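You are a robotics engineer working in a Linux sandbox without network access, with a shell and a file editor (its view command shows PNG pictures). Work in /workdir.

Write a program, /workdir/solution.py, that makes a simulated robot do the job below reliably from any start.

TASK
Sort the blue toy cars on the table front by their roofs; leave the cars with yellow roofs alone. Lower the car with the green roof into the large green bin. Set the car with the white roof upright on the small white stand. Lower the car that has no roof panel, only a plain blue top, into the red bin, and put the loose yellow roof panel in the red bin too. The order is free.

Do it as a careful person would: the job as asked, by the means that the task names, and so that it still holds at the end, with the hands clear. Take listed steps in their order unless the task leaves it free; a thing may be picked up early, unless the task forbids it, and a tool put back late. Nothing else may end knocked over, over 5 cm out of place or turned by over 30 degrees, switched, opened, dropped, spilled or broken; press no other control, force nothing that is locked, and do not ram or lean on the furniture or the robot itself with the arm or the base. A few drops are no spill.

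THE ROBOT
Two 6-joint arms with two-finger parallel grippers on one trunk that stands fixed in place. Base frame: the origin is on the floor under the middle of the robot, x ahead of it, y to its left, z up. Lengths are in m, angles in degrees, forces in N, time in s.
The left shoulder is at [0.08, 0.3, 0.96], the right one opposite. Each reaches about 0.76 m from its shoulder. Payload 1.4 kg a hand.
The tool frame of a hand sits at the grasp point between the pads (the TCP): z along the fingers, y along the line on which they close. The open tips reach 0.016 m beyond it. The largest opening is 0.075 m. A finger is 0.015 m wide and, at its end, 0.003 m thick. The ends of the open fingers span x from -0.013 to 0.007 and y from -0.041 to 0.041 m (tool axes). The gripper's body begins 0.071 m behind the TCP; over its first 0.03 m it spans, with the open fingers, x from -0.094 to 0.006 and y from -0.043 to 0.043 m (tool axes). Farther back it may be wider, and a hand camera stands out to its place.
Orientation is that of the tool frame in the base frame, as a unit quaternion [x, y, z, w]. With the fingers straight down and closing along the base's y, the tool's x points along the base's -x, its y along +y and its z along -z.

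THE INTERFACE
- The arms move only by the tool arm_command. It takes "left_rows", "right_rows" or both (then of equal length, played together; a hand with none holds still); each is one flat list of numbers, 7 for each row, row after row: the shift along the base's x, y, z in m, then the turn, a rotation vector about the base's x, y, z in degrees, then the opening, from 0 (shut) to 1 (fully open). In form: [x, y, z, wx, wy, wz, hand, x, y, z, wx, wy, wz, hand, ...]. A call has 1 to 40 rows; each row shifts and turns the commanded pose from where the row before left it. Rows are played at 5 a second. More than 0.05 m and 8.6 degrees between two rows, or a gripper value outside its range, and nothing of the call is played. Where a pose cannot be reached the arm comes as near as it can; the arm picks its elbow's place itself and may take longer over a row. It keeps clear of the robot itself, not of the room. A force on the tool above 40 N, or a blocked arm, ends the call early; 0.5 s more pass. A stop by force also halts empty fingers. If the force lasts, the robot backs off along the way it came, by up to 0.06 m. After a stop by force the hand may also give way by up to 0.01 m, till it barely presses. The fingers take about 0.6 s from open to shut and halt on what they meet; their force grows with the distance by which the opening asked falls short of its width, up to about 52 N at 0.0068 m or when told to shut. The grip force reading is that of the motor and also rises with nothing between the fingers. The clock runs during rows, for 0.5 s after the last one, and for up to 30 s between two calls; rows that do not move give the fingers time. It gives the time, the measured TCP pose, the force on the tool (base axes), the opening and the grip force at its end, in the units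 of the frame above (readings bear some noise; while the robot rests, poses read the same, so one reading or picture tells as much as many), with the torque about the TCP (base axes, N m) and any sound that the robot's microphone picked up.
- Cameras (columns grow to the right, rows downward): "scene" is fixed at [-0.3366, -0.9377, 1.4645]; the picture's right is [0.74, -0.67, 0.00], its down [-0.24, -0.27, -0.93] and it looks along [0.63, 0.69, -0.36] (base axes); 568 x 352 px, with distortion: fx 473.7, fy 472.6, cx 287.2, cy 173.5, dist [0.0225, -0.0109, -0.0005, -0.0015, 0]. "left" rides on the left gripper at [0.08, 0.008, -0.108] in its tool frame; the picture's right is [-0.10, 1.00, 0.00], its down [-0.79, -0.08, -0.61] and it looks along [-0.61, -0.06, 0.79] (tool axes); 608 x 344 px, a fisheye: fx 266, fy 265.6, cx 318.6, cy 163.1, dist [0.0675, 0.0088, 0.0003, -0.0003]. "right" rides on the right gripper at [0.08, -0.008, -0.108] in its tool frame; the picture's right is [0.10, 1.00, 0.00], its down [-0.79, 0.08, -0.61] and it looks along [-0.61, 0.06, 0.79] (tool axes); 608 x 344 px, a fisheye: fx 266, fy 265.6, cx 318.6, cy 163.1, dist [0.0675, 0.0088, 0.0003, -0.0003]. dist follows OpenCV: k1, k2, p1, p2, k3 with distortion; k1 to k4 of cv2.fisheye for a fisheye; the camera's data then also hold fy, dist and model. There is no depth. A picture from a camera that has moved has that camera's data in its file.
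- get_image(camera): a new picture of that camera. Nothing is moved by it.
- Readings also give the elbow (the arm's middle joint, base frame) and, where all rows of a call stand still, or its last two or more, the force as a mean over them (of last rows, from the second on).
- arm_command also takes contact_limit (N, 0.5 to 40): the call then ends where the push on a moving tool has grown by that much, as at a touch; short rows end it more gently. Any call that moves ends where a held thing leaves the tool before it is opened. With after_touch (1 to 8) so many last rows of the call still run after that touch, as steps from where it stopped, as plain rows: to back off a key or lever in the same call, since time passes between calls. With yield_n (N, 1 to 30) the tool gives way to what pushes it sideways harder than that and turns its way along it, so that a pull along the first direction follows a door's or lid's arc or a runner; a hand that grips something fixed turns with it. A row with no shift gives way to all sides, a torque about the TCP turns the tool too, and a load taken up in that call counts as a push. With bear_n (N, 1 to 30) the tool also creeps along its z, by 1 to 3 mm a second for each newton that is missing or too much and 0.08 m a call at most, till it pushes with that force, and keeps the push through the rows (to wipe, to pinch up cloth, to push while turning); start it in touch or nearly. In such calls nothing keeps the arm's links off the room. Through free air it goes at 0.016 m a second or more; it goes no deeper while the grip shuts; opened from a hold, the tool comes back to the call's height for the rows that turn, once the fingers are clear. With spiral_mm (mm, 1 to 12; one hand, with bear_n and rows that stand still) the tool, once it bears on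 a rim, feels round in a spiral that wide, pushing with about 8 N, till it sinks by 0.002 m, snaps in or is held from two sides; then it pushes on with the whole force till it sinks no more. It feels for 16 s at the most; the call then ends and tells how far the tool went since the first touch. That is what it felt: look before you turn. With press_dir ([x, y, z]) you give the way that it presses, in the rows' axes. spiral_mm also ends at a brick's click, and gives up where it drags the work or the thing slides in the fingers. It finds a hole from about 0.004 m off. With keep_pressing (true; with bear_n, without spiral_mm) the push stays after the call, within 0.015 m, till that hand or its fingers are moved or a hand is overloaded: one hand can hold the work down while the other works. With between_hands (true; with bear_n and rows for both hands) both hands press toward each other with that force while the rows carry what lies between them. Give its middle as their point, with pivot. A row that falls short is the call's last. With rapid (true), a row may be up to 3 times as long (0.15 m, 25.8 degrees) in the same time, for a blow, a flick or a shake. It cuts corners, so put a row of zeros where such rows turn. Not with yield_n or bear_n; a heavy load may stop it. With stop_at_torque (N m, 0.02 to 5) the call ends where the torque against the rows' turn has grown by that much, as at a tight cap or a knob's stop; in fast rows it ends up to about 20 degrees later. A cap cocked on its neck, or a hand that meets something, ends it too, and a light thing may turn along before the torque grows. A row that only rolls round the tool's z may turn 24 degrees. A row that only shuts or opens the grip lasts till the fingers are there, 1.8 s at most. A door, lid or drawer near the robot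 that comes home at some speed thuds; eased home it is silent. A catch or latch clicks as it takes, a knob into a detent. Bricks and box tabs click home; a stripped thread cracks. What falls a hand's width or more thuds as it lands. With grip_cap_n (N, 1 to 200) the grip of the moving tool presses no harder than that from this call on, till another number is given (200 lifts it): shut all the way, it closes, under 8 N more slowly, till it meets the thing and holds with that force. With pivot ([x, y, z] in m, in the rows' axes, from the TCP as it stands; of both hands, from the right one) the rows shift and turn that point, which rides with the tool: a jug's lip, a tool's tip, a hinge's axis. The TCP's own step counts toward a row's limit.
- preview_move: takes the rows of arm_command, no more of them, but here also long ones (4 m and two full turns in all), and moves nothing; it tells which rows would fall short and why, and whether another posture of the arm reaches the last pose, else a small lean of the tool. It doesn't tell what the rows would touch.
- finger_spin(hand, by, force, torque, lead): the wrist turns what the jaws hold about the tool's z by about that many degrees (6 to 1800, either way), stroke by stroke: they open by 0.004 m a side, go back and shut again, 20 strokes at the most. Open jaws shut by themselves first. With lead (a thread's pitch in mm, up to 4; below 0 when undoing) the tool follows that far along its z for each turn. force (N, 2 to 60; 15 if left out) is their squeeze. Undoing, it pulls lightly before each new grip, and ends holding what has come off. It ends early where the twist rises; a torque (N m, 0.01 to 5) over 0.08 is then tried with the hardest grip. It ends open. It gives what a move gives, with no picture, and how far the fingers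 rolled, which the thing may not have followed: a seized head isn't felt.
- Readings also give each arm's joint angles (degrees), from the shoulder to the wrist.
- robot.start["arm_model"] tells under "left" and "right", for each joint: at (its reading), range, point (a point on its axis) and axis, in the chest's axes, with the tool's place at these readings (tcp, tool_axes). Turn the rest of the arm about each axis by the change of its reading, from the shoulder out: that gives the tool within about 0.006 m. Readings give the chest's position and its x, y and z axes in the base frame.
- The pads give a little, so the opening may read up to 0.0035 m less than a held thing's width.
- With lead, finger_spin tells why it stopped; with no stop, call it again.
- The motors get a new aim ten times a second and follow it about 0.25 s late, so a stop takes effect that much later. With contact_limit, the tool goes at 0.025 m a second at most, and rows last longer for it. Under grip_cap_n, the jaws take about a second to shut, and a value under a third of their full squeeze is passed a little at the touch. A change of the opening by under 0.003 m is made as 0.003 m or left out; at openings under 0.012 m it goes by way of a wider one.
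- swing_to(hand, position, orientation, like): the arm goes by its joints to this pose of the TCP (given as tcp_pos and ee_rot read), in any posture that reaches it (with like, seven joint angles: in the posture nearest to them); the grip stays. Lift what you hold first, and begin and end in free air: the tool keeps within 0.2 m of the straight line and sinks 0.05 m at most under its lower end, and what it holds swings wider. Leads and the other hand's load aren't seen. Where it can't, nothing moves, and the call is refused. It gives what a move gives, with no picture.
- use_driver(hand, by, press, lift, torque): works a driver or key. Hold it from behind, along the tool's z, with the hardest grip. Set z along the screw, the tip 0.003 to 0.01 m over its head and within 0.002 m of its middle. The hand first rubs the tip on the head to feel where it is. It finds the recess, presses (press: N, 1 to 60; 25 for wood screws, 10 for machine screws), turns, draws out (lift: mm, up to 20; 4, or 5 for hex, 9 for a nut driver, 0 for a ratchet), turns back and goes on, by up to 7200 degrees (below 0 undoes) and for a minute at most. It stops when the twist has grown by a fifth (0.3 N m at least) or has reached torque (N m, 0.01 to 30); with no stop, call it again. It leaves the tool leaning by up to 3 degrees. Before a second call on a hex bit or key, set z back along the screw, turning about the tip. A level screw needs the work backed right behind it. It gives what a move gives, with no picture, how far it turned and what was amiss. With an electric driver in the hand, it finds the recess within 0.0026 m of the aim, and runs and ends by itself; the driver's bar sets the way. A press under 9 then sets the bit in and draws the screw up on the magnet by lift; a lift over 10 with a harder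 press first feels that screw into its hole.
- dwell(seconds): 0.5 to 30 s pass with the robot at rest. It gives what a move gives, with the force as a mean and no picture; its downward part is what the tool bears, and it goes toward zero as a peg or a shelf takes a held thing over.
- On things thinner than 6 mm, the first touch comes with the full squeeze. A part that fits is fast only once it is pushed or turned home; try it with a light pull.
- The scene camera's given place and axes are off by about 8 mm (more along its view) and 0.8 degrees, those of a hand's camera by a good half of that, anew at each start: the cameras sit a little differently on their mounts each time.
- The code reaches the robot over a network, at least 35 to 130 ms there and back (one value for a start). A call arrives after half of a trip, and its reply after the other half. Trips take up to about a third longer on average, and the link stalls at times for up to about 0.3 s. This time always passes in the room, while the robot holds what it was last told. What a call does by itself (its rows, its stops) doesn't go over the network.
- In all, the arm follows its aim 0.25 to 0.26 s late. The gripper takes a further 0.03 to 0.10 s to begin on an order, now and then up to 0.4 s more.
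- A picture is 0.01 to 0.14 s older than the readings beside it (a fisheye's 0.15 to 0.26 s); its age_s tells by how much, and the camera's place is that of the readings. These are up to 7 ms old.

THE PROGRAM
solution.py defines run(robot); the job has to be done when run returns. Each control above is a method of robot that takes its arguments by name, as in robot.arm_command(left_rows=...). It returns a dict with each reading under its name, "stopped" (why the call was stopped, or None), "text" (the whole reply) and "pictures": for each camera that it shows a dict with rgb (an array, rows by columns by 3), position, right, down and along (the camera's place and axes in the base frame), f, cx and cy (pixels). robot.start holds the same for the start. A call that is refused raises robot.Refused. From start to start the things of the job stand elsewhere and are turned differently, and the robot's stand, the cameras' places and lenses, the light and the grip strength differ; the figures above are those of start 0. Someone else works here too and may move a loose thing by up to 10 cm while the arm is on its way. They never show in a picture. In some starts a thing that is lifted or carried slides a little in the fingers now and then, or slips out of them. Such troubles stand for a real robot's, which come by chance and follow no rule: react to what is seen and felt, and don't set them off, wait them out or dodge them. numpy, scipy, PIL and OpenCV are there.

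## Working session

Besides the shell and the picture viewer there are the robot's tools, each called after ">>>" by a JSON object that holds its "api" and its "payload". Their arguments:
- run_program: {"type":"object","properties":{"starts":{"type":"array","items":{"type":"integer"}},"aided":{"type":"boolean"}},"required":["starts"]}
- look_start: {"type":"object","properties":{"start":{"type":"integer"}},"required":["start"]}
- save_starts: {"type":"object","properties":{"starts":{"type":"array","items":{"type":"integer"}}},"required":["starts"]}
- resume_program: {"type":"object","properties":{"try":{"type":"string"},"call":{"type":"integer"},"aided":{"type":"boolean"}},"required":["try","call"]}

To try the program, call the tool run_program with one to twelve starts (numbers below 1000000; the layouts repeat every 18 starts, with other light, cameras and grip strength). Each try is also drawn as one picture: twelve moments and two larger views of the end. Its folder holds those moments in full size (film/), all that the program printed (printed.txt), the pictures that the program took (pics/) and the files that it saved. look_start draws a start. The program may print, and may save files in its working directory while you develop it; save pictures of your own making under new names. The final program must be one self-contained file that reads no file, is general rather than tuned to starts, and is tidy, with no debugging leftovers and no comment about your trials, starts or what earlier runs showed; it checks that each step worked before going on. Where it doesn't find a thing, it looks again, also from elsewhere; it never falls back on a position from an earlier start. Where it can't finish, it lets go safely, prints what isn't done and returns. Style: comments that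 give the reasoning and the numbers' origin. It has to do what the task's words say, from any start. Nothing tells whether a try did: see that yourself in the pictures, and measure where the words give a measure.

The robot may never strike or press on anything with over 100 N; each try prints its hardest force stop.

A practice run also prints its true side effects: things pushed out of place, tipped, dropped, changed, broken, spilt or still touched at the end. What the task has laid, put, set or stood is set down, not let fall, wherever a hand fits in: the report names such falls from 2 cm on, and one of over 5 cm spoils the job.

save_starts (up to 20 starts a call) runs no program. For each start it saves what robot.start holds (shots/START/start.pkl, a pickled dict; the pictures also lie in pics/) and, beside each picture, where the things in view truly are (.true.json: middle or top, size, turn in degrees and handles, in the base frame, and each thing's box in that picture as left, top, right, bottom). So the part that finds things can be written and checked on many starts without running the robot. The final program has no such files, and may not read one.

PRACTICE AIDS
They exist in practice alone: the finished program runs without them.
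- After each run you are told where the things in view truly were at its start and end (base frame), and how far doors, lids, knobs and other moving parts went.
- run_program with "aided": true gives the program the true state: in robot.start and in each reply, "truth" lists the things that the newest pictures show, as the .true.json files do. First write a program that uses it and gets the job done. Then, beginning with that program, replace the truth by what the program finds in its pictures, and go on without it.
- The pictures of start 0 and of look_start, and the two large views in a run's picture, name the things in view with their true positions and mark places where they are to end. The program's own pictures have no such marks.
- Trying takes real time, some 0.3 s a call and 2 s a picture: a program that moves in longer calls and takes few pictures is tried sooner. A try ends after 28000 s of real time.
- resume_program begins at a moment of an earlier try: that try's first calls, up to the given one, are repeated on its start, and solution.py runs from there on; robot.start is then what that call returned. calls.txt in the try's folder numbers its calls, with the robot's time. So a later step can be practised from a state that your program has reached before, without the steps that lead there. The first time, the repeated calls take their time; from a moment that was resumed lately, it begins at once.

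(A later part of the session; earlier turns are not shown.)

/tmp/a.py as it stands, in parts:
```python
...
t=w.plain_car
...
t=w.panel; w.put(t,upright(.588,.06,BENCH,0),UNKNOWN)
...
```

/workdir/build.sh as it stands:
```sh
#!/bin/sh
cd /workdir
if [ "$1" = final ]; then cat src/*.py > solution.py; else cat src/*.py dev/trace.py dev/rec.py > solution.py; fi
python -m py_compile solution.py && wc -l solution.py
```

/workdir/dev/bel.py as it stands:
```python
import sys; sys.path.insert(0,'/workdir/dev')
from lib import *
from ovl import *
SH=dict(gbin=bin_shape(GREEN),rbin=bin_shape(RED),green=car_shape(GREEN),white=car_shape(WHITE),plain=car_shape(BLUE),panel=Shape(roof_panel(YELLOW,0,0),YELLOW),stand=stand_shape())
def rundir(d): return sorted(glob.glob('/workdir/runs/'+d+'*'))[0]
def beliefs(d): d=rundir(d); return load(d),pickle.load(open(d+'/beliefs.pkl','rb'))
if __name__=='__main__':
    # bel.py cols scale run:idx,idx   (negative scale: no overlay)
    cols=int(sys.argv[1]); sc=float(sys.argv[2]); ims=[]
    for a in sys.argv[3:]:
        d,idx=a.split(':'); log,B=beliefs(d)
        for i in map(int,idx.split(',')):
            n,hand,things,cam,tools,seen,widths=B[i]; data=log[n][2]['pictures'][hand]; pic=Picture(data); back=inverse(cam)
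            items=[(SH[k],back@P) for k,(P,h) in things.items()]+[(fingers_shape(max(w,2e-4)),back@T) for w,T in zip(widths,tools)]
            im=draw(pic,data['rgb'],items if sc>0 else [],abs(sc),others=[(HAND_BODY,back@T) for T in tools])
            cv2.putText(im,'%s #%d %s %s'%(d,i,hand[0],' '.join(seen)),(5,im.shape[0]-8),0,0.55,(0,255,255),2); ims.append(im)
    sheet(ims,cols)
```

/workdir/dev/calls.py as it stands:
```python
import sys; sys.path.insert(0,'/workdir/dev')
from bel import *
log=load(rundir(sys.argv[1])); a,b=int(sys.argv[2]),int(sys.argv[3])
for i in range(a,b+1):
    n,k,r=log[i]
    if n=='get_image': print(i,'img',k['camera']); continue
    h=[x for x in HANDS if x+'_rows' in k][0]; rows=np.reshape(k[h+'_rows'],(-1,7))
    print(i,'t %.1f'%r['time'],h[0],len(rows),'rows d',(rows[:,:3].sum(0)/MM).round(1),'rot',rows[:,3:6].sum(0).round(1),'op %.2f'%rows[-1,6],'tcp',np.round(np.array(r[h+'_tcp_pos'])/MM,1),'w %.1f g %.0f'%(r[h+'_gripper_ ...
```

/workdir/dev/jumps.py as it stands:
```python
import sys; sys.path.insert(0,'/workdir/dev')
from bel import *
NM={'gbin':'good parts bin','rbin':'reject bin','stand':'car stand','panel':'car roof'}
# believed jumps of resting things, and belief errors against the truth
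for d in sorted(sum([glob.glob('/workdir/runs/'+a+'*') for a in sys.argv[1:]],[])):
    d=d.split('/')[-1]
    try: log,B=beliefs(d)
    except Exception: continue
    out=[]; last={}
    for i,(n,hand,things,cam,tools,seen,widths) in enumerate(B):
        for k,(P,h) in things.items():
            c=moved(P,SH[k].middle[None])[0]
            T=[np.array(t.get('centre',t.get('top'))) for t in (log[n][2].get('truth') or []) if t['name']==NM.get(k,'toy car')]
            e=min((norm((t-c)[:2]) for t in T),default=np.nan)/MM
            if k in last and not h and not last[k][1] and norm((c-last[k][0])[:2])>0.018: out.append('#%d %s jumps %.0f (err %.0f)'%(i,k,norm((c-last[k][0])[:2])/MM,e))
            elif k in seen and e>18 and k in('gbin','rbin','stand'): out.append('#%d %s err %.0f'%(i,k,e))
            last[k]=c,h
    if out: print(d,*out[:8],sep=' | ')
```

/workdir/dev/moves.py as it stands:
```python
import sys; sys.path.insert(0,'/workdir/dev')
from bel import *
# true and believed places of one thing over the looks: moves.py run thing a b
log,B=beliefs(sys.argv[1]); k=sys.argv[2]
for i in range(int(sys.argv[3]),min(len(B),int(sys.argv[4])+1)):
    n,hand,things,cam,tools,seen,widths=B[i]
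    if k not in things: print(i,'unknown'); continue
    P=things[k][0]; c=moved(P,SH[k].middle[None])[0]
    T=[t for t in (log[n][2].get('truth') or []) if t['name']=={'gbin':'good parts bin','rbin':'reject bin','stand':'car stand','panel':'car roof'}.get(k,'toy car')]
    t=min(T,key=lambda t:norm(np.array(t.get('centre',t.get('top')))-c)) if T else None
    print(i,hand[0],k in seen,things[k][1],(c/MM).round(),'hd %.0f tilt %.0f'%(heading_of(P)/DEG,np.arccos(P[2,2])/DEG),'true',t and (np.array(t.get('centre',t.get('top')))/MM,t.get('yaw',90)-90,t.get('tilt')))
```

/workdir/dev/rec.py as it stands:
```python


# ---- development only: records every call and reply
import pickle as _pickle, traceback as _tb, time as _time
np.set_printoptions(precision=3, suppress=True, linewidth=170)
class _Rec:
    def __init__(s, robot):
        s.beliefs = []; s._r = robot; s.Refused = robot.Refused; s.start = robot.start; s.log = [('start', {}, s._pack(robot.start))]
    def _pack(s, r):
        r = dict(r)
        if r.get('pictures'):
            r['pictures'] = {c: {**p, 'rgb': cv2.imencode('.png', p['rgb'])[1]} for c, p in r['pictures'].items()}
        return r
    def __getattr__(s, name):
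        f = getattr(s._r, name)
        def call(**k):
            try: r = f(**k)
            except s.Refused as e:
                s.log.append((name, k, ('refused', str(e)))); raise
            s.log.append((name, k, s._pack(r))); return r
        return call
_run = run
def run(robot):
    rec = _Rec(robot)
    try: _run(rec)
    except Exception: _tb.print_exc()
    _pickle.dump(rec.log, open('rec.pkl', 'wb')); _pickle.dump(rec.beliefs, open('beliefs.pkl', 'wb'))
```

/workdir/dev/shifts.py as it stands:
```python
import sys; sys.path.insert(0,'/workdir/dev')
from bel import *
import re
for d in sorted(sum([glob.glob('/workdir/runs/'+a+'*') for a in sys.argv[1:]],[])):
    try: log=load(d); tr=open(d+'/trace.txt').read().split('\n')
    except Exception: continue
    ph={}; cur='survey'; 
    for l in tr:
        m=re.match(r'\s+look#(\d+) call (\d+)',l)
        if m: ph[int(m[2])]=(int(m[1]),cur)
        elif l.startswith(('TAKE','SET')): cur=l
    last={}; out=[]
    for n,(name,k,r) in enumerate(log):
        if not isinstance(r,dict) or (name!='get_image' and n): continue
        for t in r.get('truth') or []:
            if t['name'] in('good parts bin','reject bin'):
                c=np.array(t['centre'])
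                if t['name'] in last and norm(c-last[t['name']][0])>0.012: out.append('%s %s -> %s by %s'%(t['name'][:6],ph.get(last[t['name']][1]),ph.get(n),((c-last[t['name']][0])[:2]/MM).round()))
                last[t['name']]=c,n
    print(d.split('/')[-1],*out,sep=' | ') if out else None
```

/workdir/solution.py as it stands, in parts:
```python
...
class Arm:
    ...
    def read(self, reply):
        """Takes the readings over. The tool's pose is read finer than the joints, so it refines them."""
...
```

```bash
cd /workdir; export OMP_NUM_THREADS=1; python dev/jumps.py 033 | cut -c1-220; grep -B8 -A8 TROUBLE runs/033_start91/trace.txt | cut -c1-130; grep -E "plan|TAKE|SET" runs/033_start97/trace.txt runs/033_start99/trace.txt | cut -c1-130
```

```text
033_start90 | #10 gbin err 54 | #13 gbin jumps 52 (err 3)
033_start91 | #1 green jumps 35 (err 12) | #1 plain jumps 25 (err 10)
033_start94 | #1 gbin err 20
033_start95 | #31 rbin jumps 54 (err 8)
033_start96 | #1 rbin jumps 18 (err 2) | #1 plain jumps 22 (err 2) | #31 rbin jumps 51 (err 3)
033_start97 | #0 rbin err 19 | #1 green jumps 19 (err 7)
033_start98 | #1 plain jumps 21 (err 11)
  look#19 call 51 l tcp [0.493 0.153 1.005] w 75.1 rbin plain stand
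clear 57 8 plan plain left cost 40 width 52 lean 46 bench -> 
clear 42 30 plan plain right cost 9 width 52 lean 60  -> bench
TAKE plain
  look#20 call 55 r tcp [0.567 0.124 0.959] w 74.4 plain stand
  look#21 call 57 r tcp [0.567 0.127 0.928] w 74.4 plain stand
  look#22 call 63 r tcp [0.568 0.134 0.932] w 50.7 plain rbin stand
SET_DOWN plain
TROUBLE the right arm was stopped: stopped in row 28 (right hand): the held thing left the tool; the commanded pose is now the mea
  look#23 call 70 l tcp [0.574 0.413 1.053] w 75.1 rbin
  look#24 call 73 r tcp [ 0.512 -0.118  1.01 ] w 74.7 gbin stand panel plain
  look#25 call 76 l tcp [0.518 0.108 1.007] w 75.1 gbin plain stand panel
clear 13 2 plan panel left cost 158 width 45 lean 48  -> 
clear 5 2 plan panel left cost 301 width 57 lean 40 bench -> 
clear 9 6 plan panel left cost 121 width 57 lean 41  -> bench
TAKE panel
  look#26 call 79 l tcp [0.592 0.079 0.917] w 75.1 stand gbin plain panel
runs/033_start97/trace.txt:clear 22 9 plan green right cost 11 width 57 lean 23  -> 
runs/033_start97/trace.txt:TAKE green
runs/033_start97/trace.txt:SET_DOWN green
runs/033_start97/trace.txt:clear 46 11 plan plain left cost 5 width 52 lean 26 bench -> 
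runs/033_start97/trace.txt:clear 62 47 plan plain left cost 0 width 52 lean 20  -> bench
runs/033_start97/trace.txt:TAKE plain
runs/033_start97/trace.txt:SET_DOWN plain
runs/033_start97/trace.txt:clear 27 15 plan panel left cost 1 width 45 lean 11  -> 
runs/033_start97/trace.txt:TAKE panel
runs/033_start97/trace.txt:SET_DOWN panel
runs/033_start97/trace.txt:clear 45 14 plan plain left cost 16 width 52 lean 27  -> 
runs/033_start97/trace.txt:TAKE plain
runs/033_start97/trace.txt:SET_DOWN plain
runs/033_start97/trace.txt:clear 8 30 plan white right cost 45 width 57 lean 70  -> 
runs/033_start97/trace.txt:clear 12 36 plan white right cost 13 width 57 lean 68 bench -> 
runs/033_start97/trace.txt:clear 36 52 plan white right cost 1 width 57 lean 33  -> bench
runs/033_start97/trace.txt:TAKE white
runs/033_start97/trace.txt:SET_DOWN white
runs/033_start97/trace.txt:clear 54 44 plan white left cost 40 width 45 lean 54  -> 
runs/033_start97/trace.txt:TAKE white
runs/033_start97/trace.txt:SET_DOWN white
runs/033_start99/trace.txt:clear 12 10 plan green right cost 14 width 57 lean 5  -> 
runs/033_start99/trace.txt:TAKE green
runs/033_start99/trace.txt:SET_DOWN green
runs/033_start99/trace.txt:clear 19 9 plan green right cost 11 width 57 lean 17  -> 
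runs/033_start99/trace.txt:TAKE green
runs/033_start99/trace.txt:clear 17 9 plan green right cost 12 width 57 lean 20  -> 
runs/033_start99/trace.txt:TAKE green
runs/033_start99/trace.txt:SET_DOWN green
runs/033_start99/trace.txt:clear 39 12 plan plain left cost 7 width 52 lean 24 bench -> 
runs/033_start99/trace.txt:clear 43 38 plan plain left cost 2 width 52 lean 26  -> bench
runs/033_start99/trace.txt:TAKE plain
runs/033_start99/trace.txt:SET_DOWN plain
runs/033_start99/trace.txt:clear 16 14 plan panel left cost 3 width 45 lean 4  -> 
runs/033_start99/trace.txt:TAKE panel
runs/033_start99/trace.txt:SET_DOWN panel
runs/033_start99/trace.txt:clear 39 12 plan plain left cost 15 width 52 lean 24  -> 
runs/033_start99/trace.txt:TAKE plain
runs/033_start99/trace.txt:SET_DOWN plain
runs/033_start99/trace.txt:clear 30 35 plan white right cost 5 width 57 lean 60  -> 
runs/033_start99/trace.txt:TAKE white
runs/033_start99/trace.txt:clear 31 35 plan white right cost 5 width 57 lean 60  -> 
runs/033_start99/trace.txt:TAKE white
runs/033_start99/trace.txt:SET_DOWN white
```

View /workdir/runs/033_start97/film.png

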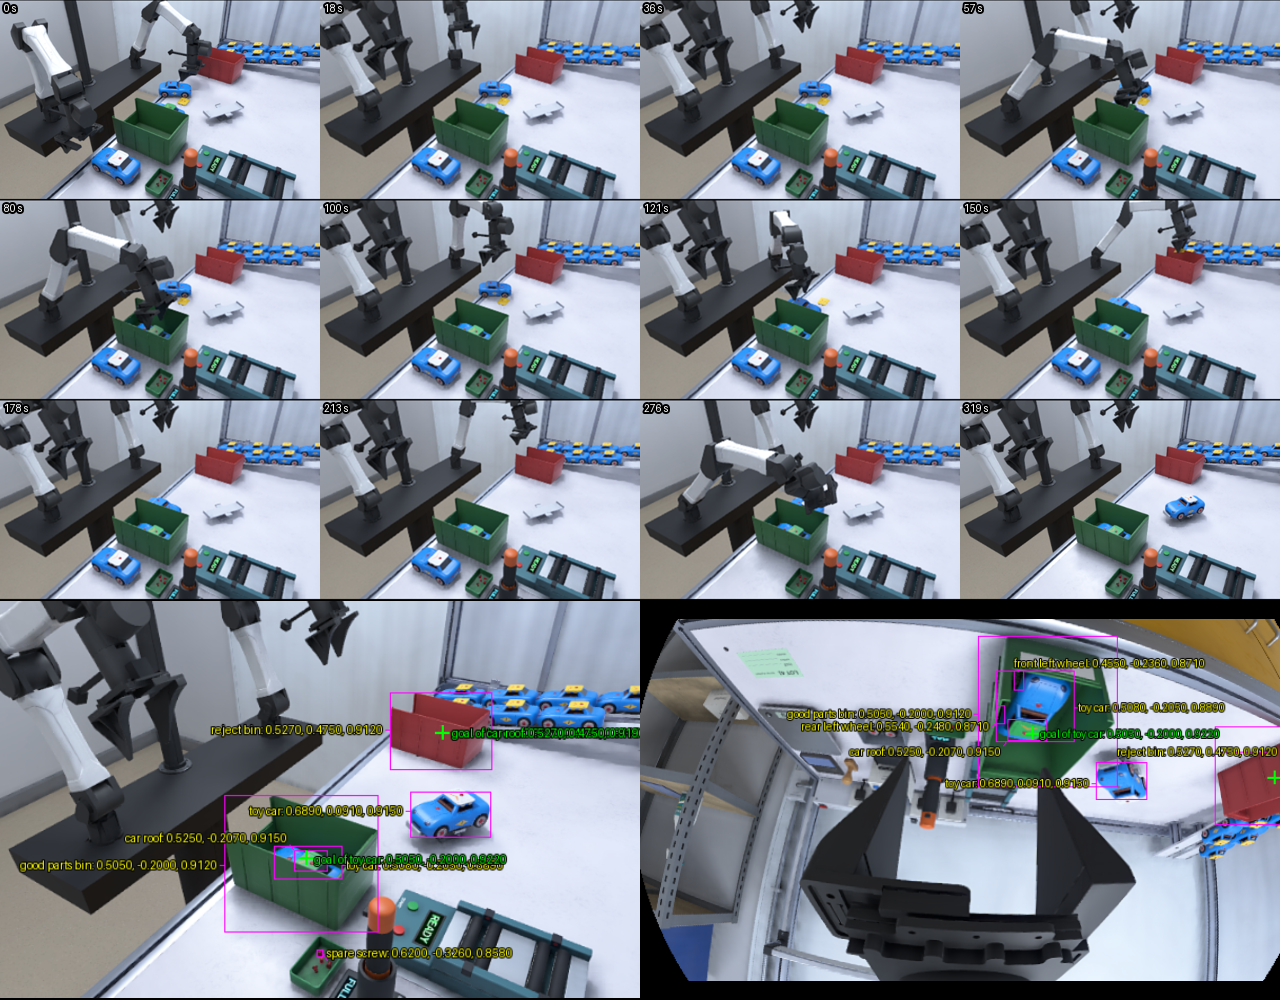

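```bash
cd /workdir; export OMP_NUM_THREADS=1; python dev/shifts.py 032 033; for s in 95 96; do grep -A14 "look#24 " runs/033_start$s/trace.txt | cut -c1-120; done; python dev/calls.py 033_start91 62 68; python dev/moves.py 033_start91 plain 20 25;  python dev/moves.py 033_start95 rbin 26 35
```

```text
033_start90 | good p (8, 'survey') -> (9, 'survey') by [51. 12.]
033_start95 | reject (18, 'SET_DOWN green') -> (19, 'SET_DOWN green') by [-42.  28.]
033_start96 | reject (18, 'SET_DOWN green') -> (19, 'SET_DOWN green') by [-22. -47.]
  look#24 call 65 l tcp [ 0.471 -0.07   0.919] w 50.8 gbin plain stand panel
  look#25 call 68 l tcp [ 0.469 -0.069  0.956] w 74.5 gbin plain stand panel
  look#26 call 70 l tcp [0.432 0.103 1.003] w 74.5 gbin plain stand panel
clear 36 15 plan panel left cost 1 width 45 lean 16  -> 
TAKE panel
  look#27 call 73 l tcp [0.495 0.066 0.916] w 74.5 stand plain panel
  look#28 call 77 l tcp [0.494 0.062 0.876] w 74.5 stand plain panel
  look#29 call 82 l tcp [0.491 0.061 0.891] w 43.7 stand plain panel
SET_DOWN panel
  look#30 call 84 l tcp [0.542 0.403 1.01 ] w 43.7 panel stand
  look#31 call 86 r tcp [0.505 0.153 1.031] w 67.9 panel rbin
  look#32 call 89 l tcp [0.5   0.436 1.007] w 43.7 rbin panel plain
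  look#33 call 91 l tcp [0.503 0.429 0.892] w 43.7 rbin panel
  look#34 call 94 l tcp [0.502 0.431 0.873] w 43.7 panel
  look#35 call 97 l tcp [0.501 0.432 0.911] w 55.6 rbin panel
  look#24 call 66 l tcp [ 0.419 -0.078  0.917] w 50.5 gbin plain stand panel
  look#25 call 69 l tcp [ 0.418 -0.076  0.953] w 74.7 gbin plain stand panel
  look#26 call 71 l tcp [0.385 0.106 1.005] w 74.7 gbin plain stand panel
clear 55 15 plan panel left cost 3 width 45 lean 22  -> 
TAKE panel
  look#27 call 74 l tcp [0.442 0.065 0.917] w 74.7 stand plain panel
  look#28 call 76 l tcp [0.44  0.063 0.876] w 74.7 stand plain panel
  look#29 call 81 l tcp [0.435 0.065 0.885] w 43.7 stand plain panel
SET_DOWN panel
  look#30 call 83 l tcp [0.567 0.334 1.009] w 43.7 panel gbin plain
  look#31 call 85 r tcp [0.448 0.101 1.039] w 67.6 rbin
  look#32 call 88 l tcp [0.543 0.289 1.007] w 43.7 rbin gbin panel stand plain
  look#33 call 90 l tcp [0.548 0.288 0.892] w 43.7 rbin panel
  look#34 call 93 l tcp [0.548 0.29  0.876] w 43.7 panel
  look#35 call 96 l tcp [0.548 0.292 0.911] w 55.7 rbin panel
62 t 129.8 r 4 rows d [ 6.6  8.9 49.3] rot [ 3.2 -3.8  0.7] op 0.00 tcp [569.6 135.2 931.3] w 50.7 g 54 F [-2. -2. -2.] 
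63 img right
64 t 137.1 r 30 rows d [  41.1 -219.1  -12.1] rot [ -0.6   4.5 -83.5] op 0.00 tcp [613.4 -72.4 963. ] w 0.0 g 35 F [ 0.  1. -1.] stopped in row 28 (right hand): the held
65 t 138.6 r 4 rows d [0. 0. 0.] rot [0. 0. 0.] op 0.00 tcp [613.4 -72.3 962.9] w 0.0 g 35 F [ 0.  0. -0.] 
66 t 140.4 r 6 rows d [-0.3 -0.2 67.2] rot [ 0.6 -2.4  1. ] op 0.00 tcp [ 612.9  -72.3 1019.5] w 0.0 g 34 F [ 1. -0. -2.] 
67 t 142.3 r 4 rows d [0. 0. 0.] rot [0. 0. 0.] op 1.00 tcp [ 612.1  -72.9 1021.6] w 74.7 g 0 F [ 0. -0. -2.] 
68 t 145.5 r 13 rows d [-344.9 -227.6   97.1] rot [ 2.9 32.9 12. ] op 1.00 tcp [ 271.1 -301.7 1130.2] w 74.7 g 0 F [0. 2. 1.] 
20 r True None [563. 118. 887.] hd -114 tilt 4 true (array([561., 118., 888.]), -114.0, 4)
21 r True None [563. 118. 887.] hd -114 tilt 4 true (array([561., 118., 888.]), -114.0, 4)
22 r True right [564. 124. 900.] hd -113 tilt 1 true (array([563., 125., 901.]), -113.0, 2)
23 unknown
24 r True None [599. -67. 883.] hd 166 tilt 1 true (array([597., -67., 885.]), -194.0, 0)
25 l True None [599. -67. 884.] hd 166 tilt 0 true (array([597., -67., 885.]), -194.0, 0)
26 l False None [544. 402. 913.] hd 100 tilt 0 true (array([501., 427., 912.]), -260.0, 0)
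27 l False None [544. 402. 913.] hd 100 tilt 0 true (array([501., 427., 912.]), -260.0, 0)
28 l False None [544. 402. 913.] hd 100 tilt 0 true (array([501., 427., 912.]), -260.0, 0)
29 l False None [544. 402. 913.] hd 100 tilt 0 true (array([501., 427., 912.]), -260.0, 0)
30 l False None [544. 402. 913.] hd 100 tilt 0 true (array([501., 427., 912.]), -260.0, 0)
31 r True None [501. 435. 913.] hd 100 tilt 0 true (array([501., 427., 912.]), -260.0, 0)
32 l True None [503. 430. 913.] hd 101 tilt 0 true (array([501., 427., 912.]), -260.0, 0)
33 l True None [502. 430. 913.] hd 101 tilt 0 true (array([501., 427., 912.]), -260.0, 0)
34 l False None [502. 430. 913.] hd 101 tilt 0 true (array([501., 427., 912.]), -260.0, 0)
35 l True None [502. 431. 912.] hd 101 tilt 0 true (array([501., 427., 912.]), -260.0, 0)
```

```bash
cd /workdir; ./build.sh final; cp solution.py /workdir/dev/final_a.py; grep -n -i -E "truth|trial|debug|open\(|pickle|imwrite|earlier|\btry\b.*#|start [0-9]|run [0-9]|import " solution.py; awk 'length>120' solution.py | wc -l; python -m pyflakes solution.py 2>&1 | head; python - <<'E'
import ast,re
s=open('/workdir/solution.py').read(); t=ast.parse(s)
names=[n.name for n in ast.walk(t) if isinstance(n,(ast.FunctionDef,ast.ClassDef))]+[x.id for n in t.body if isinstance(n,ast.Assign) for a in n.targets for x in ast.walk(a) if isinstance(x,ast.Name)]
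print('unused:',[n for n in names if len(re.findall(r'\b'+n+r'\b',s))<2])
E
```

```text
1777 solution.py
14:import cv2
15:import numpy as np
16:from scipy.spatial import ConvexHull
17:from scipy.spatial.transform import Rotation
131:        trial = misfit((x + step)[:, None])[:, 0]
132:        better = norm(trial) < norm(now)
134:        now[better] = trial[better]
0
python3.13: No module named pyflakes
unused: []
```

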